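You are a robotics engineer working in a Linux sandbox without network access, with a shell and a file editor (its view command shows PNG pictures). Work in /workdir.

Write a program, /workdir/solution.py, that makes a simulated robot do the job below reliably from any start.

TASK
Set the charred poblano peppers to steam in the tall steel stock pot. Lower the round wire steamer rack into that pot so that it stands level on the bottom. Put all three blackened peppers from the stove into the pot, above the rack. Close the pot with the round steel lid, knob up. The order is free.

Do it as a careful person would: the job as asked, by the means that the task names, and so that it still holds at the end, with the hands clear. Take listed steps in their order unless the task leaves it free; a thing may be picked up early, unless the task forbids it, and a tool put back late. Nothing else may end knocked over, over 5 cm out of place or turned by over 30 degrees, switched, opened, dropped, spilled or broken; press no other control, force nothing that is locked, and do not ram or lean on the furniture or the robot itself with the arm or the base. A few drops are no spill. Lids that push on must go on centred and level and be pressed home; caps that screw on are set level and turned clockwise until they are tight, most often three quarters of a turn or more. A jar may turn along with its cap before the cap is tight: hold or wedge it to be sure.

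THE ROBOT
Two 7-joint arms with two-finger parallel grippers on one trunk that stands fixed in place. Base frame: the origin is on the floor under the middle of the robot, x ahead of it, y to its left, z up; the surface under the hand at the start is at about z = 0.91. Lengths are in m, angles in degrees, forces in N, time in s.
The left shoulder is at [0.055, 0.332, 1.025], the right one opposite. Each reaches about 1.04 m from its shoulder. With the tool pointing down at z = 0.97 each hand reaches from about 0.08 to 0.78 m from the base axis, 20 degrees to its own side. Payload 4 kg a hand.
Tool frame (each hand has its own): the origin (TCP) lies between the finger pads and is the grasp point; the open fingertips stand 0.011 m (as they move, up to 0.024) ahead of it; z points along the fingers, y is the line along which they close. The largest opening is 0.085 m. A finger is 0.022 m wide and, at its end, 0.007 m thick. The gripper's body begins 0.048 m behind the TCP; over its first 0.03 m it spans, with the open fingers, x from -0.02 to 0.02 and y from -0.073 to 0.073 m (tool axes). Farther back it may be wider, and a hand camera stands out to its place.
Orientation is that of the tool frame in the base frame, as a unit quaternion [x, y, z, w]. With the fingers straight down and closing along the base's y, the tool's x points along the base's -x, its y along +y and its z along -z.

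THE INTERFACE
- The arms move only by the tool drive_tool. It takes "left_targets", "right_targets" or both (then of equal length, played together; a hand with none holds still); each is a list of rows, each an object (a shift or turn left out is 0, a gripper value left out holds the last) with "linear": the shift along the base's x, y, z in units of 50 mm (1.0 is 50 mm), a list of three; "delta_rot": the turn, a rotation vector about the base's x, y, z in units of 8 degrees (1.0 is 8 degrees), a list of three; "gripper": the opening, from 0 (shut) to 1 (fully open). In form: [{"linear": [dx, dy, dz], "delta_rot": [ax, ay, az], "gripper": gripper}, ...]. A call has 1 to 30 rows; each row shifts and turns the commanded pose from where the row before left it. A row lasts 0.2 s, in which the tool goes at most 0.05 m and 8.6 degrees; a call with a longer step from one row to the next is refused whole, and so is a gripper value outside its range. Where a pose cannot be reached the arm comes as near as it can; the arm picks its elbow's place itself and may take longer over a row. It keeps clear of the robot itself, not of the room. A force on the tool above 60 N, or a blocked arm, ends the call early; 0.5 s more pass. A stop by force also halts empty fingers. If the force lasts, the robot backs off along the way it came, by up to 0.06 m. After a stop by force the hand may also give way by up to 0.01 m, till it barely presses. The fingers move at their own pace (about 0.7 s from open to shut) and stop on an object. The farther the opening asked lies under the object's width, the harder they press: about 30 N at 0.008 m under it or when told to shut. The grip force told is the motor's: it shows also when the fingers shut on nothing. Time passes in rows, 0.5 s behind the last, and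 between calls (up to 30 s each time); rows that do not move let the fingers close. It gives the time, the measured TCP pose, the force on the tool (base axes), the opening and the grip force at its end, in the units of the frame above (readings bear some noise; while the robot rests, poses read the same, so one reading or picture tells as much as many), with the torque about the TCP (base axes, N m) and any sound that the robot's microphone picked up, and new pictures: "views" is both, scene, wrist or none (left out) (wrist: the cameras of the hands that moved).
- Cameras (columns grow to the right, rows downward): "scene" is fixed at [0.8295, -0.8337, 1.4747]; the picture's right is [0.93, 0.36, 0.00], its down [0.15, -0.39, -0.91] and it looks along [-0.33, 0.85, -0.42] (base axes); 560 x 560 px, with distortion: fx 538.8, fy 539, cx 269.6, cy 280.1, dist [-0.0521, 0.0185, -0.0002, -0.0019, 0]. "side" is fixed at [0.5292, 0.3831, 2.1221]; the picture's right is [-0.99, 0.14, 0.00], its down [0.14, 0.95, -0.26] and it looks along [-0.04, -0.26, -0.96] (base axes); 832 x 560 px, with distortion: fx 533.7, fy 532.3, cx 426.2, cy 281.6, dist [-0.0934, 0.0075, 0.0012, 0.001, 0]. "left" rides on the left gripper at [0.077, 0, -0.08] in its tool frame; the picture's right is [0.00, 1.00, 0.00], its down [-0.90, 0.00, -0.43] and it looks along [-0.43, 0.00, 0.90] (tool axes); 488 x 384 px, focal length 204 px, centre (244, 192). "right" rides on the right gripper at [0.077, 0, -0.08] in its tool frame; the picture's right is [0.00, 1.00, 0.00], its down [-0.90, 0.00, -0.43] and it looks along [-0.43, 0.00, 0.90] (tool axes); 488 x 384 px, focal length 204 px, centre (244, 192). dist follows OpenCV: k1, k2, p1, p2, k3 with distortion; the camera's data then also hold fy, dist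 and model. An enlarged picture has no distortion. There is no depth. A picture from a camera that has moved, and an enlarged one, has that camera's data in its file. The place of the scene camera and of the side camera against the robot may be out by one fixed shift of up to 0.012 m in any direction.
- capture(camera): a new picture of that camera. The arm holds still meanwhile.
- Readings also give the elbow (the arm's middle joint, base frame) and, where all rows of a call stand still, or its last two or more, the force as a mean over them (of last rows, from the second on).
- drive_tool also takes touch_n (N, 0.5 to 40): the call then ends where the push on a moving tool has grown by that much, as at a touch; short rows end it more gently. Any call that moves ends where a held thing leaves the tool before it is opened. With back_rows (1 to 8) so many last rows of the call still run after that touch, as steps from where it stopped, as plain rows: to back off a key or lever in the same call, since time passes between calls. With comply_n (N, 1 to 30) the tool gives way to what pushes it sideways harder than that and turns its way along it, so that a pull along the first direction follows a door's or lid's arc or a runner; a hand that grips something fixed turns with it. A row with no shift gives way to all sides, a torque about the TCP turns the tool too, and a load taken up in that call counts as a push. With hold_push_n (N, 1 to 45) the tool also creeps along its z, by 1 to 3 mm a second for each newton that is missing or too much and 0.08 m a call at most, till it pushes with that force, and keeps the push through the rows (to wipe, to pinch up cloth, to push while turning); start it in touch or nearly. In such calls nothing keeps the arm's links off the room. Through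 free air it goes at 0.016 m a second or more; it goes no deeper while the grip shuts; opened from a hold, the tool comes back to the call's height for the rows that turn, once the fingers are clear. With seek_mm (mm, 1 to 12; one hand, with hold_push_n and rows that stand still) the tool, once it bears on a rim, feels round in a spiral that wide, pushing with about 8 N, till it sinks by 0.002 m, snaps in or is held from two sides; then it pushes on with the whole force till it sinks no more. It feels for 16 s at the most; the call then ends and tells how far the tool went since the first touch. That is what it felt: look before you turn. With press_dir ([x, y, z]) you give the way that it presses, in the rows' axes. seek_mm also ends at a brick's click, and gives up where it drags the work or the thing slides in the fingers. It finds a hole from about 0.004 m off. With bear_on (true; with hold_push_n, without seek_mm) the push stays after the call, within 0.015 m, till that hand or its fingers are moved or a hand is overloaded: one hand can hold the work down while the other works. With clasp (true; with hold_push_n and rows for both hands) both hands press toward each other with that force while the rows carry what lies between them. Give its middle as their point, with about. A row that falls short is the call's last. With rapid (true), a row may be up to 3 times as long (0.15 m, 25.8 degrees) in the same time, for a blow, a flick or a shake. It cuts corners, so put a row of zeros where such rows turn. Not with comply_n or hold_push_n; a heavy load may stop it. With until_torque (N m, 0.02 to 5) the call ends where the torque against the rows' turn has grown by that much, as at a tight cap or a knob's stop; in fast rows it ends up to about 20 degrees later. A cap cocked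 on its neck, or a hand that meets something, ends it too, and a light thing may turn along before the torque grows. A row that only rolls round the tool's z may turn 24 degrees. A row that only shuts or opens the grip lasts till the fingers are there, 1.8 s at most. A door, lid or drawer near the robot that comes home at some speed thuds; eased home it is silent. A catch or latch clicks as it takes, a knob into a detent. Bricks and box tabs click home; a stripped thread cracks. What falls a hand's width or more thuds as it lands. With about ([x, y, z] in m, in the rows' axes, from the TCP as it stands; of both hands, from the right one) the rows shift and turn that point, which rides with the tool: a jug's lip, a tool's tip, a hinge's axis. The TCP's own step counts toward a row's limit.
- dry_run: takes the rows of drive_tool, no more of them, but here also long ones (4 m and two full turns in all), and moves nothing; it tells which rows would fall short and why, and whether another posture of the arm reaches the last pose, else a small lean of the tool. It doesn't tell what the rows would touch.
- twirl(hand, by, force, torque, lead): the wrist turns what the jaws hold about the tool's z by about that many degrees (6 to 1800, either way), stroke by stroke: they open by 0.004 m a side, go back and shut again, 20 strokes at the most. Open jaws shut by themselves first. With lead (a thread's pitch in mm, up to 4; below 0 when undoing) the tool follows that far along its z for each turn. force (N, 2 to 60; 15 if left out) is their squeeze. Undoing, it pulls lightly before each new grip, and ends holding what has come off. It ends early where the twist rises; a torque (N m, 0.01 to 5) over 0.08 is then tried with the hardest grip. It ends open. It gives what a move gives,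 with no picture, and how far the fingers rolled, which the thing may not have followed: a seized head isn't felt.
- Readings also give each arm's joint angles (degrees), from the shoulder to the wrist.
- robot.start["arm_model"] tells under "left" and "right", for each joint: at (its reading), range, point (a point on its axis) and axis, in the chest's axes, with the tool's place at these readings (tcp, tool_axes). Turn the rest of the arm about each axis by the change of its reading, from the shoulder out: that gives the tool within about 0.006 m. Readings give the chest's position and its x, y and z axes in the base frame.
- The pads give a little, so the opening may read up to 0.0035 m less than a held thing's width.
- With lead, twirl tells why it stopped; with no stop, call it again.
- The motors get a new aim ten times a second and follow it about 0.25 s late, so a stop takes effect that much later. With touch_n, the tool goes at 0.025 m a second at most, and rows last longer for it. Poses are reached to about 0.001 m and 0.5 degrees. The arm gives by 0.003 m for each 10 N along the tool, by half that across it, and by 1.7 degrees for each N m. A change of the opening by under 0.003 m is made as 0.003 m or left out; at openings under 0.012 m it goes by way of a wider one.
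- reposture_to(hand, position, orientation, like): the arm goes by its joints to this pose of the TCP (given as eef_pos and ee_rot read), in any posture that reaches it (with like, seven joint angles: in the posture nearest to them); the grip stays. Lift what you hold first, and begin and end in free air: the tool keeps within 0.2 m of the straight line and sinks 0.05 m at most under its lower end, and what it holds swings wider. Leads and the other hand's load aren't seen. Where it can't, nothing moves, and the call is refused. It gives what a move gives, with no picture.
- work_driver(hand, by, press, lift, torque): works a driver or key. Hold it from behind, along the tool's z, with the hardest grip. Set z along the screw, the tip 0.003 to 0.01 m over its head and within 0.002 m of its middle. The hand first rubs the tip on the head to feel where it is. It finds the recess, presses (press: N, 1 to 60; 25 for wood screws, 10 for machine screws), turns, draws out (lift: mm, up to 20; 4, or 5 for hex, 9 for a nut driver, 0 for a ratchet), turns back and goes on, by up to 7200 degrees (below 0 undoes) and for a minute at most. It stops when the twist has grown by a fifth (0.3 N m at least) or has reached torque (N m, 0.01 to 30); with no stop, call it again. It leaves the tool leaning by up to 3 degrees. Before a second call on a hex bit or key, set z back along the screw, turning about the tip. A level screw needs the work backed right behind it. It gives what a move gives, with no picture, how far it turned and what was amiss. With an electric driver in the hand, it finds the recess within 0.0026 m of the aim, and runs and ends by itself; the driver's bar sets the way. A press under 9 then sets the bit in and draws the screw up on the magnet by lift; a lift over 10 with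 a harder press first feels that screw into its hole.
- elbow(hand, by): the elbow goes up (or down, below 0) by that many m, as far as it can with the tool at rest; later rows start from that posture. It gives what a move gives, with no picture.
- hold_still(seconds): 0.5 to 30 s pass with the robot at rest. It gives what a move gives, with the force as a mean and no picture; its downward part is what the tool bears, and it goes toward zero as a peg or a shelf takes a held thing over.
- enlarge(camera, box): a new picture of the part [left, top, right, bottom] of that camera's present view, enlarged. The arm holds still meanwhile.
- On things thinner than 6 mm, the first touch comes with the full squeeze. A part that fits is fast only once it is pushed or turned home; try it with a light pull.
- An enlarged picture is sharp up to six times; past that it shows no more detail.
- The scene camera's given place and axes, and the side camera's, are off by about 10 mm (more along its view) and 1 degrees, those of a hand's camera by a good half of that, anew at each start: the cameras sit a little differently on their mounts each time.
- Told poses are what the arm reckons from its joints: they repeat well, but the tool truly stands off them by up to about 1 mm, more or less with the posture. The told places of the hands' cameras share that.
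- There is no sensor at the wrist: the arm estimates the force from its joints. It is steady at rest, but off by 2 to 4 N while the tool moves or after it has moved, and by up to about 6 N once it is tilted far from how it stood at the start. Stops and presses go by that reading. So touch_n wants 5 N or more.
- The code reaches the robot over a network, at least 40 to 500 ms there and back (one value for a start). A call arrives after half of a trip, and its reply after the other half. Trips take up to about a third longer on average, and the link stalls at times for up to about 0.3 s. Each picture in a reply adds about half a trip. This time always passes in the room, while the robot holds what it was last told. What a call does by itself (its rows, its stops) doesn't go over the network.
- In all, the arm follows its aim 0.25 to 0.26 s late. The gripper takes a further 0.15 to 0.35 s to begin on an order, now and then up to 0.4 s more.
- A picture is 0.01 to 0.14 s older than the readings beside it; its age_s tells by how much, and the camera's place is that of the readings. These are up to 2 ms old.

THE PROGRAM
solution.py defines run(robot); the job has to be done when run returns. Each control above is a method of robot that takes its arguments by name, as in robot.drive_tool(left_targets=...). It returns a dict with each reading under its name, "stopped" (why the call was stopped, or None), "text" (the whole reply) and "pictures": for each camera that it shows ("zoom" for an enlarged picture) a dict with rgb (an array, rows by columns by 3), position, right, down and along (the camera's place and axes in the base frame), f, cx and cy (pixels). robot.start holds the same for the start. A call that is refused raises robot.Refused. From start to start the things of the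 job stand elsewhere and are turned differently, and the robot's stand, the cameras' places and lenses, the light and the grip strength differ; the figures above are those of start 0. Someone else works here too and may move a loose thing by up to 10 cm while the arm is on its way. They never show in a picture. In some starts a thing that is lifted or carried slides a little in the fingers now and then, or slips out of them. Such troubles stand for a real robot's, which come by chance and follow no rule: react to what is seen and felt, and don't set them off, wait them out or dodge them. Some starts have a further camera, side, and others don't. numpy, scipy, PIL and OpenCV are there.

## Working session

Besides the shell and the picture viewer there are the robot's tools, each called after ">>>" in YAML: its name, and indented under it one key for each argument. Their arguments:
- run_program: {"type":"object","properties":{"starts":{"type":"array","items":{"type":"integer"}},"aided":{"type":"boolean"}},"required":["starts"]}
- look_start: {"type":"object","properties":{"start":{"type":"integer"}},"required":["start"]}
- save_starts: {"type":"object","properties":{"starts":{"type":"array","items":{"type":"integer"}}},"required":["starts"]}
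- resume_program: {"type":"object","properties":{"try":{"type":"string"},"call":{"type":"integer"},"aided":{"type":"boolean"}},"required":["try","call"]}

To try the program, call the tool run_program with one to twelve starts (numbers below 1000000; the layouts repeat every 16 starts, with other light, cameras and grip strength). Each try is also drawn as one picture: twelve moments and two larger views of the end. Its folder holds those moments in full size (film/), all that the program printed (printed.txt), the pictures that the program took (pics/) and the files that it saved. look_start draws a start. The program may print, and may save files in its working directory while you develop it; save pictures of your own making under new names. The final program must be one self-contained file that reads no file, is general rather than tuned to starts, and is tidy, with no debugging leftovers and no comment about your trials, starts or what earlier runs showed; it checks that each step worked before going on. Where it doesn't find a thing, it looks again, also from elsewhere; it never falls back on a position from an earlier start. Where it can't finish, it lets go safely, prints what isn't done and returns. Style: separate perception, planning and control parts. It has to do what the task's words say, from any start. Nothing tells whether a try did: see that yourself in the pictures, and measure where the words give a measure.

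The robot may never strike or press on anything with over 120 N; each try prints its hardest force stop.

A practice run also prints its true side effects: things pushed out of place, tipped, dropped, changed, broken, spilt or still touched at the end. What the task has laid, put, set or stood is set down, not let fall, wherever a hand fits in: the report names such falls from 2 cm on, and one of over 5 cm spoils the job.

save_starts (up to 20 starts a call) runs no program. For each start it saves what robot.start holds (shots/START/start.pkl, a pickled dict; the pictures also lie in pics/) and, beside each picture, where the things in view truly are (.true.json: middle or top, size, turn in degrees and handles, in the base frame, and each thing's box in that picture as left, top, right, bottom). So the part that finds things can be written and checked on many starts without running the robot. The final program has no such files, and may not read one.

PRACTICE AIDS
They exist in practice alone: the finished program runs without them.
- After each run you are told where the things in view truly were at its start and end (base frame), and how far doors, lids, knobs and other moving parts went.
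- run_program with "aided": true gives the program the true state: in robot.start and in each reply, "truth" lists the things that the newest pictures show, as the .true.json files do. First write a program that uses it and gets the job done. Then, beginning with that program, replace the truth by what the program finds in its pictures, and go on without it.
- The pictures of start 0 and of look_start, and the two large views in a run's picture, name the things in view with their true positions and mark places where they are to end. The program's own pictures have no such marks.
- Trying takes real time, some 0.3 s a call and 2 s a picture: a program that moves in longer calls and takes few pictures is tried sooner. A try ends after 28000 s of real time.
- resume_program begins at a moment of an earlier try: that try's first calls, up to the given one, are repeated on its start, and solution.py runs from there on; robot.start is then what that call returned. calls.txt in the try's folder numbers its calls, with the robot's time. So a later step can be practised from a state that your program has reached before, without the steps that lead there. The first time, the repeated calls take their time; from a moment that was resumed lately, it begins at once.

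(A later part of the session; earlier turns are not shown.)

>>> run_program:
  starts: [29,30,31,32,33,34,35,36,37,38,39,40]
  aided: true

```text
start 29: the program ran to its end; ended at 509 s after 317 calls; force stops 0; side effects: none; picture: runs/016_start29/film.png
truly, at the start (base frame, m): steamer rack middle [0.712, 0.274, 0.931], turned 174.0 degrees; tamale pot top [0.5, 0.02, 0.917], turned 0.0 degrees; charred poblano pepper middle [0.551, -0.297, 0.968], turned 70.0 degrees; tamale pot middle [0.5, 0.02, 1.008], turned 0.0 degrees; charred poblano pepper middle [0.613, -0.265, 0.964], turned 73.0 degrees; charred poblano pepper middle [0.585, -0.384, 0.972], turned -144.0 degrees; tamale pot lid middle [0.403, 0.324, 0.942], turned -98.0 degrees; burner cap middle [0.55, -0.325, 0.93], turned -90.0 degrees; left rear burner knob middle [0.314, -0.305, 0.832], turned to 128.0 degrees (shut 0.0, open 170.0); left front burner knob middle [0.314, -0.195, 0.832], turned to 128.0 degrees (shut 0.0, open 170.0); oven dial middle [0.314, -0.5, 0.832], turned to 0.0 degrees (shut 0.0, open 270.0); burner grate middle [0.665, -0.325, 0.93], turned -90.0 degrees; burner cap middle [0.55, -0.675, 0.93], turned -90.0 degrees; tongs middle [0.407, 0.722, 0.927], turned 0.0 degrees; top drawer middle [0.528, 0.115, 0.78], slid to 0.0 (shut 0.0, open 0.475); spoon rest middle [0.703, -0.508, 0.924], turned -1.0 degrees
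truly, at the end (base frame, m): steamer rack middle [0.5, 0.019, 0.936], turned 145.0 degrees; tamale pot top [0.5, 0.02, 0.917], turned 0.0 degrees; charred poblano pepper middle [0.459, -0.003, 0.973], turned 23.0 degrees; tamale pot middle [0.5, 0.02, 1.008], turned 0.0 degrees; charred poblano pepper middle [0.503, 0.064, 0.974], turned -49.0 degrees; charred poblano pepper middle [0.529, 0.01, 0.997], turned 174.0 degrees; tamale pot lid middle [0.5, 0.02, 1.126], turned -133.0 degrees; burner cap middle [0.55, -0.325, 0.93], turned -90.0 degrees; burner grate middle [0.665, -0.325, 0.93], turned -90.0 degrees; oven dial middle [0.314, -0.5, 0.832], turned to 0.0 degrees (shut 0.0, open 270.0); burner cap middle [0.55, -0.675, 0.93], turned -90.0 degrees; tongs middle [0.407, 0.722, 0.927], turned 0.0 degrees; spoon rest middle [0.703, -0.508, 0.924], turned -1.0 degrees; left front burner knob middle [0.314, -0.195, 0.832], turned to 128.0 degrees (shut 0.0, open 170.0)
truly, parts that move: left rear burner knob turns from 0 (shut) to 170 (open) degrees: 128 at the start, 128 to 128 on the way, 128 at the end; left front burner knob turns from 0 (shut) to 170 (open) degrees: 128 at the start, 128 to 128 on the way, 128 at the end; oven dial turns from 0 (shut) to 270 (open) degrees: 0 at the start, 0 to 0 on the way, 0 at the end; top drawer slides from 0 (shut) to 475 (open) mm: 0 at the start, 0 to 0 on the way, 0 at the end; dial turns from 0 (shut) to 355 (open) degrees: 0 at the start, 0 to 0 on the way, 0 at the end
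The peppers lie on the rack in the pot, and the lid is on.

start 30: the program ran to its end; ended at 633 s after 339 calls; force stops 0; side effects: none; picture: runs/016_start30/film.png
truly, at the start (base frame, m): steamer rack middle [0.828, 0.136, 0.931], turned 102.0 degrees; tamale pot top [0.528, 0.028, 0.918], turned 176.0 degrees; charred poblano pepper middle [0.651, -0.247, 0.968], turned 70.0 degrees; tamale pot middle [0.528, 0.029, 1.008], turned 176.0 degrees; charred poblano pepper middle [0.713, -0.215, 0.964], turned 73.0 degrees; charred poblano pepper middle [0.685, -0.334, 0.972], turned -144.0 degrees; tamale pot lid middle [0.506, 0.427, 0.942], turned -174.0 degrees; left rear burner knob middle [0.414, -0.255, 0.832], turned to 128.0 degrees (shut 0.0, open 170.0); oven dial middle [0.414, -0.45, 0.832], turned to 0.0 degrees (shut 0.0, open 270.0); burner cap middle [0.65, -0.275, 0.93], turned -90.0 degrees; left front burner knob middle [0.414, -0.145, 0.832], turned to 128.0 degrees (shut 0.0, open 170.0); right rear burner knob middle [0.414, -0.645, 0.832], turned to 128.0 degrees (shut 0.0, open 170.0); burner grate middle [0.765, -0.275, 0.93], turned -90.0 degrees; burner cap middle [0.65, -0.625, 0.93], turned -90.0 degrees
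truly, at the end (base frame, m): steamer rack middle [0.528, 0.028, 0.937], turned 149.0 degrees; tamale pot top [0.528, 0.028, 0.918], turned 176.0 degrees; charred poblano pepper middle [0.514, -0.019, 0.974], turned 56.0 degrees; tamale pot middle [0.528, 0.029, 1.008], turned 176.0 degrees; charred poblano pepper middle [0.495, 0.053, 0.974], turned -1.0 degrees; charred poblano pepper middle [0.559, 0.041, 0.994], turned 144.0 degrees; tamale pot lid middle [0.529, 0.029, 1.127], turned 151.0 degrees; oven dial middle [0.414, -0.45, 0.832], turned to 0.0 degrees (shut 0.0, open 270.0); burner cap middle [0.65, -0.275, 0.93], turned -90.0 degrees; left rear burner knob middle [0.414, -0.255, 0.832], turned to 128.0 degrees (shut 0.0, open 170.0); burner cap middle [0.65, -0.625, 0.93], turned -90.0 degrees; right rear burner knob middle [0.414, -0.645, 0.832], turned to 128.0 degrees (shut 0.0, open 170.0)
truly, parts that move: left rear burner knob turns from 0 (shut) to 170 (open) degrees: 128 at the start, 128 to 128 on the way, 128 at the end; oven dial turns from 0 (shut) to 270 (open) degrees: 0 at the start, 0 to 0 on the way, 0 at the end; left front burner knob turns from 0 (shut) to 170 (open) degrees: 128 at the start, 128 to 128 on the way, 128 at the end; right rear burner knob turns from 0 (shut) to 170 (open) degrees: 128 at the start, 128 to 128 on the way, 128 at the end; top drawer slides from 0 (shut) to 475 (open) mm: 0 at the start, 0 to 0 on the way, 0 at the end; dial turns from 0 (shut) to 355 (open) degrees: 0 at the start, 0 to 0 on the way, 0 at the end
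Looking again, as the thing to take has moved.
The peppers lie on the rack in the pot, and the lid is on.

start 31: the program ran to its end; ended at 526 s after 316 calls; force stops 0; side effects: none; picture: runs/016_start31/film.png
truly, at the start (base frame, m): steamer rack middle [0.73, 0.17, 0.931], turned -90.0 degrees; tamale pot top [0.5, -0.03, 0.917], turned 0.0 degrees; charred poblano pepper middle [0.551, -0.347, 0.968], turned 70.0 degrees; tamale pot middle [0.5, -0.03, 1.008], turned 0.0 degrees; charred poblano pepper middle [0.613, -0.315, 0.964], turned 73.0 degrees; charred poblano pepper middle [0.585, -0.434, 0.972], turned -144.0 degrees; tamale pot lid middle [0.412, 0.285, 0.942], turned 130.0 degrees; burner cap middle [0.55, -0.375, 0.93], turned -90.0 degrees; left rear burner knob middle [0.314, -0.355, 0.832], turned to 128.0 degrees (shut 0.0, open 170.0); left front burner knob middle [0.314, -0.245, 0.832], turned to 128.0 degrees (shut 0.0, open 170.0); burner grate middle [0.665, -0.375, 0.93], turned -90.0 degrees; oven dial middle [0.314, -0.55, 0.832], turned to 0.0 degrees (shut 0.0, open 270.0); tongs middle [0.407, 0.672, 0.927], turned 0.0 degrees
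truly, at the end (base frame, m): steamer rack middle [0.499, -0.03, 0.936], turned -39.0 degrees; tamale pot top [0.5, -0.03, 0.917], turned 0.0 degrees; charred poblano pepper middle [0.495, -0.076, 0.973], turned 68.0 degrees; tamale pot middle [0.5, -0.03, 1.008], turned 0.0 degrees; charred poblano pepper middle [0.46, -0.008, 0.974], turned 102.0 degrees; charred poblano pepper middle [0.53, -0.002, 0.984], turned 132.0 degrees; tamale pot lid middle [0.5, -0.032, 1.127], turned 97.0 degrees; burner cap middle [0.55, -0.375, 0.93], turned -90.0 degrees; burner grate middle [0.665, -0.375, 0.93], turned -90.0 degrees; tongs middle [0.407, 0.672, 0.927], turned 0.0 degrees; left rear burner knob middle [0.314, -0.355, 0.832], turned to 128.0 degrees (shut 0.0, open 170.0); oven dial middle [0.314, -0.55, 0.832], turned to 0.0 degrees (shut 0.0, open 270.0); raw poblano pepper middle [0.705, 0.589, 0.942], turned -170.0 degrees; burner cap middle [0.55, -0.725, 0.93], turned -90.0 degrees; raw poblano pepper middle [0.689, 0.642, 0.941], turned 11.0 degrees; spoon rest middle [0.703, -0.558, 0.924], turned -1.0 degrees
truly, parts that move: left rear burner knob turns from 0 (shut) to 170 (open) degrees: 128 at the start, 128 to 128 on the way, 128 at the end; left front burner knob turns from 0 (shut) to 170 (open) degrees: 128 at the start, 128 to 128 on the way, 128 at the end; oven dial turns from 0 (shut) to 270 (open) degrees: 0 at the start, 0 to 0 on the way, 0 at the end; dial turns from 0 (shut) to 355 (open) degrees: 0 at the start, 0 to 0 on the way, 0 at the end; top drawer slides from 0 (shut) to 475 (open) mm: 0 at the start, 0 to 0 on the way, 0 at the end
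The peppers lie on the rack in the pot, and the lid is on.

start 32: the program ran to its end; ended at 528 s after 307 calls; force stops 0; side effects: none; picture: runs/016_start32/film.png
truly, at the start (base frame, m): steamer rack middle [0.73, 0.27, 0.931], turned -90.0 degrees; tamale pot top [0.5, 0.07, 0.917], turned 0.0 degrees; charred poblano pepper middle [0.551, -0.247, 0.968], turned 70.0 degrees; tamale pot middle [0.5, 0.07, 1.008], turned 0.0 degrees; charred poblano pepper middle [0.613, -0.215, 0.964], turned 73.0 degrees; charred poblano pepper middle [0.585, -0.334, 0.972], turned -144.0 degrees; tamale pot lid middle [0.449, 0.434, 0.942], turned 178.0 degrees; burner cap middle [0.55, -0.275, 0.93], turned -90.0 degrees; left rear burner knob middle [0.314, -0.255, 0.832], turned to 128.0 degrees (shut 0.0, open 170.0); oven dial middle [0.314, -0.45, 0.832], turned to 0.0 degrees (shut 0.0, open 270.0); burner grate middle [0.665, -0.275, 0.93], turned -90.0 degrees; left front burner knob middle [0.314, -0.145, 0.832], turned to 128.0 degrees (shut 0.0, open 170.0); burner cap middle [0.55, -0.625, 0.93], turned -90.0 degrees; top drawer middle [0.528, 0.165, 0.78], slid to 0.0 (shut 0.0, open 0.475); spoon rest middle [0.703, -0.458, 0.924], turned -1.0 degrees; right rear burner knob middle [0.314, -0.645, 0.832], turned to 128.0 degrees (shut 0.0, open 170.0)
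truly, at the end (base frame, m): steamer rack middle [0.499, 0.071, 0.936], turned 150.0 degrees; tamale pot top [0.5, 0.07, 0.917], turned 0.0 degrees; charred poblano pepper middle [0.495, 0.027, 0.973], turned 59.0 degrees; tamale pot middle [0.5, 0.07, 1.008], turned 0.0 degrees; charred poblano pepper middle [0.472, 0.091, 0.974], turned 5.0 degrees; charred poblano pepper middle [0.536, 0.079, 0.995], turned 146.0 degrees; tamale pot lid middle [0.501, 0.069, 1.127], turned 133.0 degrees; burner cap middle [0.55, -0.275, 0.93], turned -90.0 degrees; burner cap middle [0.55, -0.625, 0.93], turned -90.0 degrees; burner grate middle [0.665, -0.275, 0.93], turned -90.0 degrees; oven dial middle [0.314, -0.45, 0.832], turned to 0.0 degrees (shut 0.0, open 270.0); left rear burner knob middle [0.314, -0.255, 0.832], turned to 128.0 degrees (shut 0.0, open 170.0); burner grate middle [0.665, -0.625, 0.93], turned -90.0 degrees; spoon rest middle [0.703, -0.458, 0.924], turned -1.0 degrees
truly, parts that move: left rear burner knob turns from 0 (shut) to 170 (open) degrees: 128 at the start, 128 to 128 on the way, 128 at the end; oven dial turns from 0 (shut) to 270 (open) degrees: 0 at the start, 0 to 0 on the way, 0 at the end; left front burner knob turns from 0 (shut) to 170 (open) degrees: 128 at the start, 128 to 128 on the way, 128 at the end; top drawer slides from 0 (shut) to 475 (open) mm: 0 at the start, 0 to 0 on the way, 0 at the end; right rear burner knob turns from 0 (shut) to 170 (open) degrees: 128 at the start, 128 to 128 on the way, 128 at the end; dial turns from 0 (shut) to 355 (open) degrees: 0 at the start, 0 to 0 on the way, 0 at the end
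The peppers lie on the rack in the pot, and the lid is on.

start 33: the program ran to its end; ended at 517 s after 327 calls; force stops 0; side effects: none; picture: runs/016_start33/film.png
truly, at the start (base frame, m): steamer rack middle [0.809, 0.208, 0.931], turned 88.0 degrees; tamale pot top [0.498, 0.065, 0.917], turned 76.0 degrees; charred poblano pepper middle [0.601, -0.297, 0.968], turned 70.0 degrees; tamale pot middle [0.498, 0.065, 1.008], turned 76.0 degrees; charred poblano pepper middle [0.663, -0.265, 0.964], turned 73.0 degrees; charred poblano pepper middle [0.635, -0.384, 0.972], turned -144.0 degrees; tamale pot lid middle [0.451, 0.419, 0.942], turned -95.0 degrees; left rear burner knob middle [0.364, -0.305, 0.832], turned to 128.0 degrees (shut 0.0, open 170.0); burner cap middle [0.6, -0.325, 0.93], turned -90.0 degrees; left front burner knob middle [0.364, -0.195, 0.832], turned to 128.0 degrees (shut 0.0, open 170.0); oven dial middle [0.364, -0.5, 0.832], turned to 0.0 degrees (shut 0.0, open 270.0); burner grate middle [0.715, -0.325, 0.93], turned -90.0 degrees; tongs middle [0.457, 0.722, 0.927], turned 0.0 degrees
truly, at the end (base frame, m): steamer rack middle [0.496, 0.065, 0.936], turned 150.0 degrees; tamale pot top [0.498, 0.065, 0.917], turned 76.0 degrees; charred poblano pepper middle [0.49, 0.018, 0.973], turned 59.0 degrees; tamale pot middle [0.498, 0.065, 1.008], turned 76.0 degrees; charred poblano pepper middle [0.464, 0.08, 0.974], turned 5.0 degrees; charred poblano pepper middle [0.523, 0.083, 0.995], turned 161.0 degrees; tamale pot lid middle [0.496, 0.065, 1.126], turned -139.0 degrees; burner cap middle [0.6, -0.325, 0.93], turned -90.0 degrees; left rear burner knob middle [0.364, -0.305, 0.832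], turned to 128.0 degrees (shut 0.0, open 170.0); burner grate middle [0.715, -0.325, 0.93], turned -90.0 degrees; tongs middle [0.457, 0.722, 0.927], turned 0.0 degrees; burner cap middle [0.6, -0.675, 0.93], turned -90.0 degrees; left front burner knob middle [0.364, -0.195, 0.832], turned to 128.0 degrees (shut 0.0, open 170.0)
truly, parts that move: left rear burner knob turns from 0 (shut) to 170 (open) degrees: 128 at the start, 128 to 128 on the way, 128 at the end; left front burner knob turns from 0 (shut) to 170 (open) degrees: 128 at the start, 128 to 128 on the way, 128 at the end; oven dial turns from 0 (shut) to 270 (open) degrees: 0 at the start, 0 to 0 on the way, 0 at the end; top drawer slides from 0 (shut) to 475 (open) mm: 0 at the start, 0 to 0 on the way, 0 at the end; dial turns from 0 (shut) to 355 (open) degrees: 0 at the start, 0 to 0 on the way, 0 at the end
The peppers lie on the rack in the pot, and the lid is on.

start 34: the program ran to its end; ended at 569 s after 306 calls; force stops 0; side effects: none; picture: runs/016_start34/film.png
truly, at the start (base frame, m): steamer rack middle [0.73, 0.22, 0.931], turned -90.0 degrees; tamale pot top [0.5, 0.02, 0.917], turned 0.0 degrees; charred poblano pepper middle [0.551, -0.297, 0.968], turned 70.0 degrees; tamale pot middle [0.5, 0.02, 1.008], turned 0.0 degrees; charred poblano pepper middle [0.613, -0.265, 0.964], turned 73.0 degrees; charred poblano pepper middle [0.585, -0.384, 0.972], turned -144.0 degrees; tamale pot lid middle [0.44, 0.323, 0.942], turned -154.0 degrees; burner cap middle [0.55, -0.325, 0.93], turned -90.0 degrees; left rear burner knob middle [0.314, -0.305, 0.832], turned to 128.0 degrees (shut 0.0, open 170.0); left front burner knob middle [0.314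, -0.195, 0.832], turned to 128.0 degrees (shut 0.0, open 170.0); oven dial middle [0.314, -0.5, 0.832], turned to 0.0 degrees (shut 0.0, open 270.0); burner grate middle [0.665, -0.325, 0.93], turned -90.0 degrees; burner cap middle [0.55, -0.675, 0.93], turned -90.0 degrees; tongs middle [0.407, 0.722, 0.927], turned 0.0 degrees; top drawer middle [0.528, 0.115, 0.78], slid to 0.0 (shut 0.0, open 0.475); spoon rest middle [0.703, -0.508, 0.924], turned -1.0 degrees
truly, at the end (base frame, m): steamer rack middle [0.501, 0.019, 0.936], turned 145.0 degrees; tamale pot top [0.5, 0.02, 0.917], turned 0.0 degrees; charred poblano pepper middle [0.486, -0.027, 0.973], turned 60.0 degrees; tamale pot middle [0.5, 0.02, 1.008], turned 0.0 degrees; charred poblano pepper middle [0.471, 0.055, 0.974], turned 89.0 degrees; charred poblano pepper middle [0.531, 0.027, 0.994], turned 143.0 degrees; tamale pot lid middle [0.499, 0.021, 1.127], turned 172.0 degrees; burner cap middle [0.55, -0.325, 0.93], turned -90.0 degrees; burner grate middle [0.665, -0.325, 0.93], turned -90.0 degrees; oven dial middle [0.314, -0.5, 0.832], turned to 0.0 degrees (shut 0.0, open 270.0); left rear burner knob middle [0.314, -0.305, 0.832], turned to 128.0 degrees (shut 0.0, open 170.0); burner cap middle [0.55, -0.675, 0.93], turned -90.0 degrees; tongs middle [0.407, 0.722, 0.927], turned 0.0 degrees; spoon rest middle [0.703, -0.508, 0.924], turned -1.0 degrees; left front burner knob middle [0.314, -0.195, 0.832], turned to 128.0 degrees (shut 0.0, open 170.0); raw poblano pepper middle [0.705, 0.639, 0.942], turned -170.0 degrees
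truly, parts that move: left rear burner knob turns from 0 (shut) to 170 (open) degrees: 128 at the start, 128 to 128 on the way, 128 at the end; left front burner knob turns from 0 (shut) to 170 (open) degrees: 128 at the start, 128 to 128 on the way, 128 at the end; oven dial turns from 0 (shut) to 270 (open) degrees: 0 at the start, 0 to 0 on the way, 0 at the end; top drawer slides from 0 (shut) to 475 (open) mm: 0 at the start, 0 to 0 on the way, 0 at the end; dial turns from 0 (shut) to 355 (open) degrees: 0 at the start, 0 to 0 on the way, 0 at the end; second drawer slides from 0 (shut) to 475 (open) mm: 0 at the start, 0 to 0 on the way, 0 at the end
The peppers lie on the rack in the pot, and the lid is on.

start 35: the program ran to its end; ended at 566 s after 312 calls; force stops 0; side effects: none; picture: runs/016_start35/film.png
truly, at the start (base frame, m): steamer rack middle [0.78, 0.17, 0.931], turned -90.0 degrees; tamale pot top [0.55, -0.03, 0.917], turned 0.0 degrees; charred poblano pepper middle [0.601, -0.347, 0.968], turned 70.0 degrees; tamale pot middle [0.55, -0.03, 1.008], turned 0.0 degrees; charred poblano pepper middle [0.663, -0.315, 0.964], turned 73.0 degrees; charred poblano pepper middle [0.635, -0.434, 0.972], turned -144.0 degrees; tamale pot lid middle [0.507, 0.282, 0.942], turned 161.0 degrees; left rear burner knob middle [0.364, -0.355, 0.832], turned to 128.0 degrees (shut 0.0, open 170.0); burner cap middle [0.6, -0.375, 0.93], turned -90.0 degrees; left front burner knob middle [0.364, -0.245, 0.832], turned to 128.0 degrees (shut 0.0, open 170.0); oven dial middle [0.364, -0.55, 0.832], turned to 0.0 degrees (shut 0.0, open 270.0); burner grate middle [0.715, -0.375, 0.93], turned -90.0 degrees; tongs middle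 [0.457, 0.672, 0.927], turned 0.0 degrees
truly, at the end (base frame, m): steamer rack middle [0.549, -0.03, 0.936], turned -36.0 degrees; tamale pot top [0.55, -0.03, 0.917], turned 0.0 degrees; charred poblano pepper middle [0.548, -0.07, 0.973], turned 64.0 degrees; tamale pot middle [0.55, -0.03, 1.008], turned 0.0 degrees; charred poblano pepper middle [0.511, -0.01, 0.974], turned 23.0 degrees; charred poblano pepper middle [0.577, -0.012, 0.997], turned 165.0 degrees; tamale pot lid middle [0.551, -0.031, 1.127], turned 131.0 degrees; burner cap middle [0.6, -0.375, 0.93], turned -90.0 degrees; left rear burner knob middle [0.364, -0.355, 0.832], turned to 128.0 degrees (shut 0.0, open 170.0); tongs middle [0.457, 0.672, 0.927], turned 0.0 degrees; burner grate middle [0.715, -0.375, 0.93], turned -90.0 degrees; left front burner knob middle [0.364, -0.245, 0.832], turned to 128.0 degrees (shut 0.0, open 170.0); burner cap middle [0.6, -0.725, 0.93], turned -90.0 degrees
truly, parts that move: left rear burner knob turns from 0 (shut) to 170 (open) degrees: 128 at the start, 128 to 128 on the way, 128 at the end; left front burner knob turns from 0 (shut) to 170 (open) degrees: 128 at the start, 128 to 128 on the way, 128 at the end; oven dial turns from 0 (shut) to 270 (open) degrees: 0 at the start, 0 to 0 on the way, 0 at the end; dial turns from 0 (shut) to 355 (open) degrees: 0 at the start, 0 to 0 on the way, 0 at the end; top drawer slides from 0 (shut) to 475 (open) mm: 0 at the start, 0 to 0 on the way, 0 at the end; second drawer slides from 0 (shut) to 475 (open) mm: 0 at the start, 0 to 0 on the way, 0 at the end
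The peppers lie on the rack in the pot, and the lid is on.

start 36: the program ran to its end; ended at 633 s after 359 calls; force stops 0; side effects: none; picture: runs/016_start36/film.png
truly, at the start (base frame, m): steamer rack middle [0.716, 0.31, 0.931], turned -108.0 degrees; tamale pot top [0.55, 0.02, 0.917], turned 0.0 degrees; charred poblano pepper middle [0.601, -0.297, 0.968], turned 70.0 degrees; tamale pot middle [0.55, 0.02, 1.008], turned 0.0 degrees; charred poblano pepper middle [0.663, -0.265, 0.964], turned 73.0 degrees; charred poblano pepper middle [0.635, -0.384, 0.972], turned -144.0 degrees; tamale pot lid middle [0.436, 0.372, 0.942], turned -85.0 degrees; left rear burner knob middle [0.364, -0.305, 0.832], turned to 128.0 degrees (shut 0.0, open 170.0); burner cap middle [0.6, -0.325, 0.93], turned -90.0 degrees; left front burner knob middle [0.364, -0.195, 0.832], turned to 128.0 degrees (shut 0.0, open 170.0); oven dial middle [0.364, -0.5, 0.832], turned to 0.0 degrees (shut 0.0, open 270.0); burner grate middle [0.715, -0.325, 0.93], turned -90.0 degrees; tongs middle [0.457, 0.722, 0.927], turned 0.0 degrees
truly, at the end (base frame, m): steamer rack middle [0.55, 0.02, 0.936], turned 147.0 degrees; tamale pot top [0.55, 0.02, 0.917], turned 0.0 degrees; charred poblano pepper middle [0.516, -0.01, 0.973], turned 16.0 degrees; tamale pot middle [0.55, 0.02, 1.008], turned 0.0 degrees; charred poblano pepper middle [0.535, 0.064, 0.974], turned -50.0 degrees; charred poblano pepper middle [0.581, 0.021, 0.996], turned -153.0 degrees; tamale pot lid middle [0.552, 0.019, 1.126], turned -124.0 degrees; burner cap middle [0.6, -0.325, 0.93], turned -90.0 degrees; left rear burner knob middle [0.364, -0.305, 0.832], turned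 to 128.0 degrees (shut 0.0, open 170.0); burner grate middle [0.715, -0.325, 0.93], turned -90.0 degrees; tongs middle [0.457, 0.722, 0.927], turned 0.0 degrees; burner cap middle [0.6, -0.675, 0.93], turned -90.0 degrees; left front burner knob middle [0.364, -0.195, 0.832], turned to 128.0 degrees (shut 0.0, open 170.0)
truly, parts that move: left rear burner knob turns from 0 (shut) to 170 (open) degrees: 128 at the start, 128 to 128 on the way, 128 at the end; left front burner knob turns from 0 (shut) to 170 (open) degrees: 128 at the start, 128 to 128 on the way, 128 at the end; oven dial turns from 0 (shut) to 270 (open) degrees: 0 at the start, 0 to 0 on the way, 0 at the end; top drawer slides from 0 (shut) to 475 (open) mm: 0 at the start, 0 to 0 on the way, 0 at the end; dial turns from 0 (shut) to 355 (open) degrees: 0 at the start, 0 to 0 on the way, 0 at the end; second drawer slides from 0 (shut) to 475 (open) mm: 0 at the start, 0 to 0 on the way, 0 at the end
Looking again, as the right arm stopped: stopped in row 2 (right hand): the held thing left the tool; the commanded pose is now the measured one.
The peppers lie on the rack in the pot, and the lid is on.

start 37: the program ran to its end; ended at 609 s after 354 calls; force stops 0; side effects: none; picture: runs/016_start37/film.png
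truly, at the start (base frame, m): steamer rack middle [0.83, 0.27, 0.931], turned -90.0 degrees; tamale pot top [0.514, 0.054, 0.917], turned -14.0 degrees; charred poblano pepper middle [0.651, -0.247, 0.968], turned 70.0 degrees; tamale pot middle [0.514, 0.054, 1.008], turned -14.0 degrees; charred poblano pepper middle [0.713, -0.215, 0.964], turned 73.0 degrees; charred poblano pepper middle [0.685, -0.334, 0.972], turned -144.0 degrees; tamale pot lid middle [0.547, 0.422, 0.942], turned 176.0 degrees; left rear burner knob middle [0.414, -0.255, 0.832], turned to 128.0 degrees (shut 0.0, open 170.0); oven dial middle [0.414, -0.45, 0.832], turned to 0.0 degrees (shut 0.0, open 270.0); burner cap middle [0.65, -0.275, 0.93], turned -90.0 degrees; left front burner knob middle [0.414, -0.145, 0.832], turned to 128.0 degrees (shut 0.0, open 170.0); right rear burner knob middle [0.414, -0.645, 0.832], turned to 128.0 degrees (shut 0.0, open 170.0); burner grate middle [0.765, -0.275, 0.93], turned -90.0 degrees; burner cap middle [0.65, -0.625, 0.93], turned -90.0 degrees
truly, at the end (base frame, m): steamer rack middle [0.623, 0.164, 1.017], turned -55.0 degrees; tamale pot top [0.52, 0.102, 0.917], turned -21.0 degrees; charred poblano pepper middle [0.651, -0.247, 0.968], turned 70.0 degrees; tamale pot middle [0.52, 0.102, 1.008], turned -21.0 degrees; charred poblano pepper middle [0.713, -0.215, 0.964], turned 73.0 degrees; charred poblano pepper middle [0.685, -0.334, 0.972], turned -144.0 degrees; tamale pot lid middle [0.547, 0.422, 0.942], turned 176.0 degrees; oven dial middle [0.414, -0.45, 0.832], turned to 0.0 degrees (shut 0.0, open 270.0); burner cap middle [0.65, -0.275, 0.93], turned -90.0 degrees; left rear burner knob middle [0.414, -0.255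, 0.832], turned to 128.0 degrees (shut 0.0, open 170.0); burner cap middle [0.65, -0.625, 0.93], turned -90.0 degrees; right rear burner knob middle [0.414, -0.645, 0.832], turned to 128.0 degrees (shut 0.0, open 170.0)
truly, parts that move: left rear burner knob turns from 0 (shut) to 170 (open) degrees: 128 at the start, 128 to 128 on the way, 128 at the end; oven dial turns from 0 (shut) to 270 (open) degrees: 0 at the start, 0 to 0 on the way, 0 at the end; left front burner knob turns from 0 (shut) to 170 (open) degrees: 128 at the start, 128 to 128 on the way, 128 at the end; right rear burner knob turns from 0 (shut) to 170 (open) degrees: 128 at the start, 128 to 128 on the way, 128 at the end; top drawer slides from 0 (shut) to 475 (open) mm: 0 at the start, 0 to 0 on the way, 0 at the end; dial turns from 0 (shut) to 355 (open) degrees: 0 at the start, 0 to 0 on the way, 0 at the end
Looking again, as the rack was not found.
Looking again, as the rack was not found.
Looking again, as the rack was not found.
Looking again, as the rack was not found.
Not done, as too many attempts have failed: the rack, pepper 1, pepper 2, pepper 3, the lid.

start 38: the program ran to its end; ended at 524 s after 309 calls; force stops 0; side effects: none; picture: runs/016_start38/film.png
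truly, at the start (base frame, m): steamer rack middle [0.747, 0.311, 0.931], turned 169.0 degrees; tamale pot top [0.586, -0.034, 0.917], turned -153.0 degrees; charred poblano pepper middle [0.601, -0.347, 0.968], turned 70.0 degrees; tamale pot middle [0.586, -0.034, 1.008], turned -153.0 degrees; charred poblano pepper middle [0.663, -0.315, 0.964], turned 73.0 degrees; charred poblano pepper middle [0.635, -0.434, 0.972], turned -144.0 degrees; tamale pot lid middle [0.439, 0.296, 0.942], turned 5.0 degrees; left rear burner knob middle [0.364, -0.355, 0.832], turned to 128.0 degrees (shut 0.0, open 170.0); burner cap middle [0.6, -0.375, 0.93], turned -90.0 degrees; left front burner knob middle [0.364, -0.245, 0.832], turned to 128.0 degrees (shut 0.0, open 170.0); oven dial middle [0.364, -0.55, 0.832], turned to 0.0 degrees (shut 0.0, open 270.0); burner grate middle [0.715, -0.375, 0.93], turned -90.0 degrees; tongs middle [0.457, 0.672, 0.927], turned 0.0 degrees
truly, at the end (base frame, m): steamer rack middle [0.585, -0.032, 0.936], turned 146.0 degrees; tamale pot top [0.586, -0.034, 0.917], turned -153.0 degrees; charred poblano pepper middle [0.542, -0.033, 0.973], turned -6.0 degrees; tamale pot middle [0.586, -0.034, 1.008], turned -153.0 degrees; charred poblano pepper middle [0.605, 0.008, 0.974], turned -69.0 degrees; charred poblano pepper middle [0.61, -0.069, 0.987], turned -156.0 degrees; tamale pot lid middle [0.586, -0.033, 1.126], turned -25.0 degrees; burner cap middle [0.6, -0.375, 0.93], turned -90.0 degrees; tongs middle [0.457, 0.672, 0.927], turned 0.0 degrees; oven dial middle [0.364, -0.55, 0.832], turned to 0.0 degrees (shut 0.0, open 270.0); burner grate middle [0.715, -0.375, 0.93], turned -90.0 degrees; left front burner knob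 middle [0.364, -0.245, 0.832], turned to 128.0 degrees (shut 0.0, open 170.0)
truly, parts that move: left rear burner knob turns from 0 (shut) to 170 (open) degrees: 128 at the start, 128 to 128 on the way, 128 at the end; left front burner knob turns from 0 (shut) to 170 (open) degrees: 128 at the start, 128 to 128 on the way, 128 at the end; oven dial turns from 0 (shut) to 270 (open) degrees: 0 at the start, 0 to 0 on the way, 0 at the end; dial turns from 0 (shut) to 355 (open) degrees: 0 at the start, 0 to 0 on the way, 0 at the end; top drawer slides from 0 (shut) to 475 (open) mm: 0 at the start, 0 to 0 on the way, 0 at the end; kitchen scale tare button slides from 0 (shut) to 2 (open) mm: -0 at the start, -0 to -0 on the way, -0 at the end
The peppers lie on the rack in the pot, and the lid is on.

start 39: the program ran to its end; ended at 490 s after 312 calls; force stops 0; side effects: none; picture: runs/016_start39/film.png
truly, at the start (base frame, m): steamer rack middle [0.73, 0.22, 0.931], turned -90.0 degrees; tamale pot top [0.5, 0.02, 0.917], turned 0.0 degrees; charred poblano pepper middle [0.551, -0.297, 0.968], turned 70.0 degrees; tamale pot middle [0.5, 0.02, 1.008], turned 0.0 degrees; charred poblano pepper middle [0.613, -0.265, 0.964], turned 73.0 degrees; charred poblano pepper middle [0.585, -0.384, 0.972], turned -144.0 degrees; tamale pot lid middle [0.438, 0.35, 0.942], turned -84.0 degrees; burner cap middle [0.55, -0.325, 0.93], turned -90.0 degrees; left rear burner knob middle [0.314, -0.305, 0.832], turned to 128.0 degrees (shut 0.0, open 170.0); left front burner knob middle [0.314, -0.195, 0.832], turned to 128.0 degrees (shut 0.0, open 170.0); oven dial middle [0.314, -0.5, 0.832], turned to 0.0 degrees (shut 0.0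, open 270.0); burner grate middle [0.665, -0.325, 0.93], turned -90.0 degrees; burner cap middle [0.55, -0.675, 0.93], turned -90.0 degrees; tongs middle [0.407, 0.722, 0.927], turned 0.0 degrees; top drawer middle [0.528, 0.115, 0.78], slid to 0.0 (shut 0.0, open 0.475); spoon rest middle [0.703, -0.508, 0.924], turned -1.0 degrees
truly, at the end (base frame, m): steamer rack middle [0.502, 0.02, 0.936], turned 145.0 degrees; tamale pot top [0.5, 0.02, 0.917], turned 0.0 degrees; charred poblano pepper middle [0.495, -0.035, 0.973], turned 64.0 degrees; tamale pot middle [0.5, 0.02, 1.008], turned 0.0 degrees; charred poblano pepper middle [0.474, 0.045, 0.974], turned -13.0 degrees; charred poblano pepper middle [0.535, 0.031, 0.994], turned -174.0 degrees; tamale pot lid middle [0.5, 0.02, 1.126], turned -123.0 degrees; burner cap middle [0.55, -0.325, 0.93], turned -90.0 degrees; burner grate middle [0.665, -0.325, 0.93], turned -90.0 degrees; oven dial middle [0.314, -0.5, 0.832], turned to 0.0 degrees (shut 0.0, open 270.0); left rear burner knob middle [0.314, -0.305, 0.832], turned to 128.0 degrees (shut 0.0, open 170.0); burner cap middle [0.55, -0.675, 0.93], turned -90.0 degrees; tongs middle [0.407, 0.722, 0.927], turned 0.0 degrees; spoon rest middle [0.703, -0.508, 0.924], turned -1.0 degrees; left front burner knob middle [0.314, -0.195, 0.832], turned to 128.0 degrees (shut 0.0, open 170.0); raw poblano pepper middle [0.705, 0.639, 0.942], turned -170.0 degrees
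truly, parts that move: left rear burner knob turns from 0 (shut) to 170 (open) degrees: 128 at the start, 128 to 128 on the way, 128 at the end; left front burner knob turns from 0 (shut) to 170 (open) degrees: 128 at the start, 128 to 128 on the way, 128 at the end; oven dial turns from 0 (shut) to 270 (open) degrees: 0 at the start, 0 to 0 on the way, 0 at the end; top drawer slides from 0 (shut) to 475 (open) mm: 0 at the start, 0 to 0 on the way, 0 at the end; dial turns from 0 (shut) to 355 (open) degrees: 0 at the start, 0 to 0 on the way, 0 at the end; second drawer slides from 0 (shut) to 475 (open) mm: 0 at the start, 0 to 0 on the way, 0 at the end
The peppers lie on the rack in the pot, and the lid is on.

start 40: the program ran to its end; ended at 530 s after 328 calls; force stops 0; side effects: none; picture: runs/016_start40/film.png
truly, at the start (base frame, m): steamer rack middle [0.831, 0.185, 0.931], turned 179.0 degrees; tamale pot top [0.551, -0.031, 0.918], turned -179.0 degrees; charred poblano pepper middle [0.651, -0.297, 0.968], turned 70.0 degrees; tamale pot middle [0.551, -0.03, 1.009], turned -179.0 degrees; charred poblano pepper middle [0.713, -0.265, 0.964], turned 73.0 degrees; charred poblano pepper middle [0.685, -0.384, 0.972], turned -144.0 degrees; tamale pot lid middle [0.543, 0.345, 0.942], turned -154.0 degrees; left rear burner knob middle [0.414, -0.305, 0.832], turned to 128.0 degrees (shut 0.0, open 170.0); left front burner knob middle [0.414, -0.195, 0.832], turned to 128.0 degrees (shut 0.0, open 170.0); burner cap middle [0.65, -0.325, 0.93], turned -90.0 degrees; oven dial middle [0.414, -0.5, 0.832], turned to 0.0 degrees (shut 0.0, open 270.0); burner grate middle [0.765, -0.325, 0.93], turned -90.0 degrees
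truly, at the end (base frame, m): steamer rack middle [0.548, -0.027, 0.937], turned 144.0 degrees; tamale pot top [0.55, -0.03, 0.918], turned -179.0 degrees; charred poblano pepper middle [0.506, -0.046, 0.974], turned 2.0 degrees; tamale pot middle [0.55, -0.029, 1.009], turned -179.0 degrees; charred poblano pepper middle [0.559, 0.013, 0.974], turned -67.0 degrees; charred poblano pepper middle [0.575, -0.048, 0.998], turned -178.0 degrees; tamale pot lid middle [0.55, -0.03, 1.127], turned 163.0 degrees; burner cap middle [0.65, -0.325, 0.93], turned -90.0 degrees; oven dial middle [0.414, -0.5, 0.832], turned to 0.0 degrees (shut 0.0, open 270.0); left rear burner knob middle [0.414, -0.305, 0.832], turned to 128.0 degrees (shut 0.0, open 170.0); tongs middle [0.507, 0.722, 0.927], turned 0.0 degrees; left front burner knob middle [0.414, -0.195, 0.832], turned to 128.0 degrees (shut 0.0, open 170.0); burner grate middle [0.765, -0.325, 0.93], turned -90.0 degrees; burner cap middle [0.65, -0.675, 0.93], turned -90.0 degrees
truly, parts that move: left rear burner knob turns from 0 (shut) to 170 (open) degrees: 128 at the start, 128 to 128 on the way, 128 at the end; left front burner knob turns from 0 (shut) to 170 (open) degrees: 128 at the start, 128 to 128 on the way, 128 at the end; oven dial turns from 0 (shut) to 270 (open) degrees: 0 at the start, 0 to 0 on the way, 0 at the end; top drawer slides from 0 (shut) to 475 (open) mm: 0 at the start, 0 to 0 on the way, 0 at the end; dial turns from 0 (shut) to 355 (open) degrees: 0 at the start, 0 to 0 on the way, 0 at the end
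Looking again, as the thing to take has moved.
The peppers lie on the rack in the pot, and the lid is on.
```

```bash
cd /workdir/dev; python brief.py 016
```

```text
start29 F30 cal192 g-2 r0.53 b0 g-3 b49 g-11 b125 g5 b597 hand(10mm 3deg 0.64) w1/0.27 g3
start30 F31 g-2 r0.58 b0 g-6 b62 <181 stop grip  the held thing left the > g1 b145 g5 b506 [303 the thing to take has moved] insp-lid0.09 w9/0.24 g3
start31 F31 g-1 r0.59 b0 g-2 b64 g-0 b150 <245 stop grip  the held thing left the > g7 b445 hand(9mm 2deg 0.68) w7/0.28 g7
start32 F22 cal186 hand(4mm 4deg 0.64) g-3 r0.47 b0 g1 b57 g-1 b147 g8 b551 w6/0.29 g4
start33 F27 cal147 g1 r0.39 b0 g-1 b54 g0 b141 g6 b558 w1/0.29 g6
start34 F28 g-2 r0.61 b0 g-4 b56 g-4 b147 g6 b526 w5/0.26 g6
start35 F27 cal189 g-0 r0.56 b0 <115 stop grip  the held thing left the > g-3 b60 g-1 b156 <244 stop grip  the held thing left the > g9 b542 w8/0.28 g6
start36 F31 cal187 g-2 r0.53 b0 g-4 b56 g-1 b133 <246 stop take_pepper  the held thing left the > [246 the right arm stopped: stopped in row 2 (right hand): the held thing l] b141 g2 b543 w3/0.28 g5
start37 F0 cal131 hand(2mm 16deg 0.54) g13 r0.21 insp-rack0.09 insp-rack0.12 insp-rack0.09 insp-rack0.08 insp-rack0.18 insp-rack0.15 insp-rack0.18 insp-rack0.17 insp-rack0.14 insp-rack0.17 insp-rack0.17 insp-rack0.18 insp-rack0.16 insp-rack0.18 [126 the rack was not found] r0.04 insp-rack0.09 insp-rack0.08 insp-rack0.16 insp-rack0.16 insp-rack0.16 insp-rack0.15 insp-rack0.16 insp-rack0.16 insp-rack0.16 insp-rack0.16 insp-rack0.19 insp-rack0.17 insp-rack0.18 insp-rack0.18 [197 the rack was not found] r0.06 insp-rack0.08 insp-rack0.08 insp-rack0.16 insp-rack0.15 insp-rack0.15 insp-rack0.16 insp-rack0.14 insp-rack0.17 insp-rack0.16 insp-rack0.15 insp-rack0.16 insp-rack0.15 insp-rack0.16 insp-rack0.17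 [268 the rack was not found] r0.05 insp-rack0.09 insp-rack0.11 insp-rack0.17 insp-rack0.17 insp-rack0.15 insp-rack0.16 insp-rack0.14 insp-rack0.15 insp-rack0.18 insp-rack0.17 insp-rack0.15 insp-rack0.15 insp-rack0.15 insp-rack0.17 [339 the rack was not found] r0.05
start38 F29 g-0 r0.43 b0 g-6 b54 g-13 b144 g4 b460 hand(8mm 2deg 0.58) w9/0.27 g4
start39 F23 cal187 g-2 r0.52 b0 g-4 b47 g-3 b109 g7 b468 w2/0.26 g3
start40 F27 cal124 g1 r0.55 b0 g-6 b59 g-3 b138 g5 b578 [292 the thing to take has moved] insp-lid0.19 w2/0.29 g8
```

```bash
cd /workdir/dev; python rep.py 016_start37:0:75 | cut -c1-200; python rep.py 016_start36:240:262 | cut -c1-200;  python rep.py 016_start35:108:120 | cut -c1-200
```

```text
== 016_start37
   40 inspect pot S([0.5115 0.0553 1.1017] tilt 0.0 yaw 0 sc 0.75)
   42 inspect rack S([0.8259 0.271  0.9492] tilt 0.0 yaw 91 sc 0.77)
   42 grasp cost 3.0742 pose P([0.8257 0.283  0.954 ] -89 [ 8. 16.]) opening 0.0510 width 0.0450
   46 hover S([0.8285 0.2714 0.9481] tilt 0.4 yaw 90 sc 0.80) S([0.8259 0.271  0.949 ] tilt 0.0 yaw 91 sc 0.77)
   48 width 0.0432 23.7000 0.0450
   49   truth rack [0.841 0.269 1.192] yaw -88.0 tilt 26
   50   truth rack [0.512 0.052 1.179] yaw -30.0 tilt 16
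   51 in hand S([0.5117 0.0569 1.1953] tilt 16.2 yaw 150 sc 0.54) S([0.5115 0.0553 1.195 ] tilt 0.0 yaw 149 sc 0.77)
   51 pot S([0.5119 0.0551 1.102 ] tilt 0.0 yaw 0 sc 0.49) S([0.5115 0.0553 1.102 ] tilt 0.0 yaw 0 sc 0.75)
   52   truth rack [0.525 0.047 1.181] yaw 59.0 tilt 37
   53 in hand S([0.5158 0.0542 1.1945] tilt 36.3 yaw -121 sc 0.58) S([0.5149 0.0532 1.1943] tilt 35.5 yaw -121 sc 0.54)
   53 pot S([0.512  0.0557 1.102 ] tilt 0.0 yaw 0 sc 0.54) S([0.5119 0.0551 1.102 ] tilt 0.0 yaw 0 sc 0.49)
   53 landing P([0.506  0.0445 0.9586] 49 [ 6.  26.3])
   54   truth rack [0.523 0.048 1.161] yaw 50.0 tilt 33
   55   truth rack [0.517 0.052 1.011] yaw 50.0 tilt 15
   56   truth rack [0.515 0.053 0.952] yaw 51.0 tilt 9
   57 STOP ['lower', 'put_rack'] stopped in row 4 (left hand): the force on the tool changed by as much [0.5068 0.0444 0.9717] [-3.7  2.   1.3]
   57   truth rack [0.514 0.054 0.949] yaw 51.0 tilt 9
   57 gap 0.0131
   58   truth rack [0.519 0.049 0.946] yaw 51.0 tilt 9
   59   truth rack [0.526 0.039 0.963] yaw 51.0 tilt 18
   60   truth rack [0.529 0.043 1.165] yaw 49.0 tilt 40
   61   truth rack [0.541 0.03  1.175] yaw 49.0 tilt 40
   62   truth rack [0.459 0.046 1.188] yaw -31.0 tilt 38
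   63 inspect pot S([0.5117 0.0552 1.102 ] tilt 0.0 yaw 0 sc 0.64)
   64 rack in pot S([0.5114 0.0575 0.954 ] tilt 0.0 yaw 160 sc 0.32) 0.2131
   65   truth rack [0.623 0.164 1.017] yaw -55.0 tilt 80
   65   truth pot [0.52  0.102 1.008] yaw -21.0 tilt 0
   66 inspect rack S([0.8568 0.305  0.9489] tilt 0.0 yaw 0 sc 0.09)
   69 inspect rack S([0.7744 0.3977 0.9503] tilt 0.0 yaw 90 sc 0.12)
   72 inspect rack S([0.7923 0.3051 0.948 ] tilt 0.0 yaw 0 sc 0.09)
   75 inspect rack S([0.8581 0.3255 0.9541] tilt 0.0 yaw 81 sc 0.08)
== 016_start36
   241 dark 0.7831
   245 width 0.0736 31.1000
   246 STOP ['go', 'take_pepper'] stopped in row 2 (right hand): the held thing left the tool; the comma [ 0.6176 -0.3994  0.9737] [ 2.3  1.3 -0.5]
   246 TROUBLE the right arm stopped: stopped in row 2 (right hand): the held thing left the tool; the commanded pose is now the measured one
   256 inspect pot S([0.5501 0.0201 1.102 ] tilt 0.0 yaw 0 sc 0.81)
== 016_start35
   111 dark 0.8786
   115 STOP ['grip', 'squeeze'] stopped in row 1 (right hand): the held thing left the tool; the comma [ 0.5994 -0.3498  0.9799] [-0.4  0.7  0.3]
```

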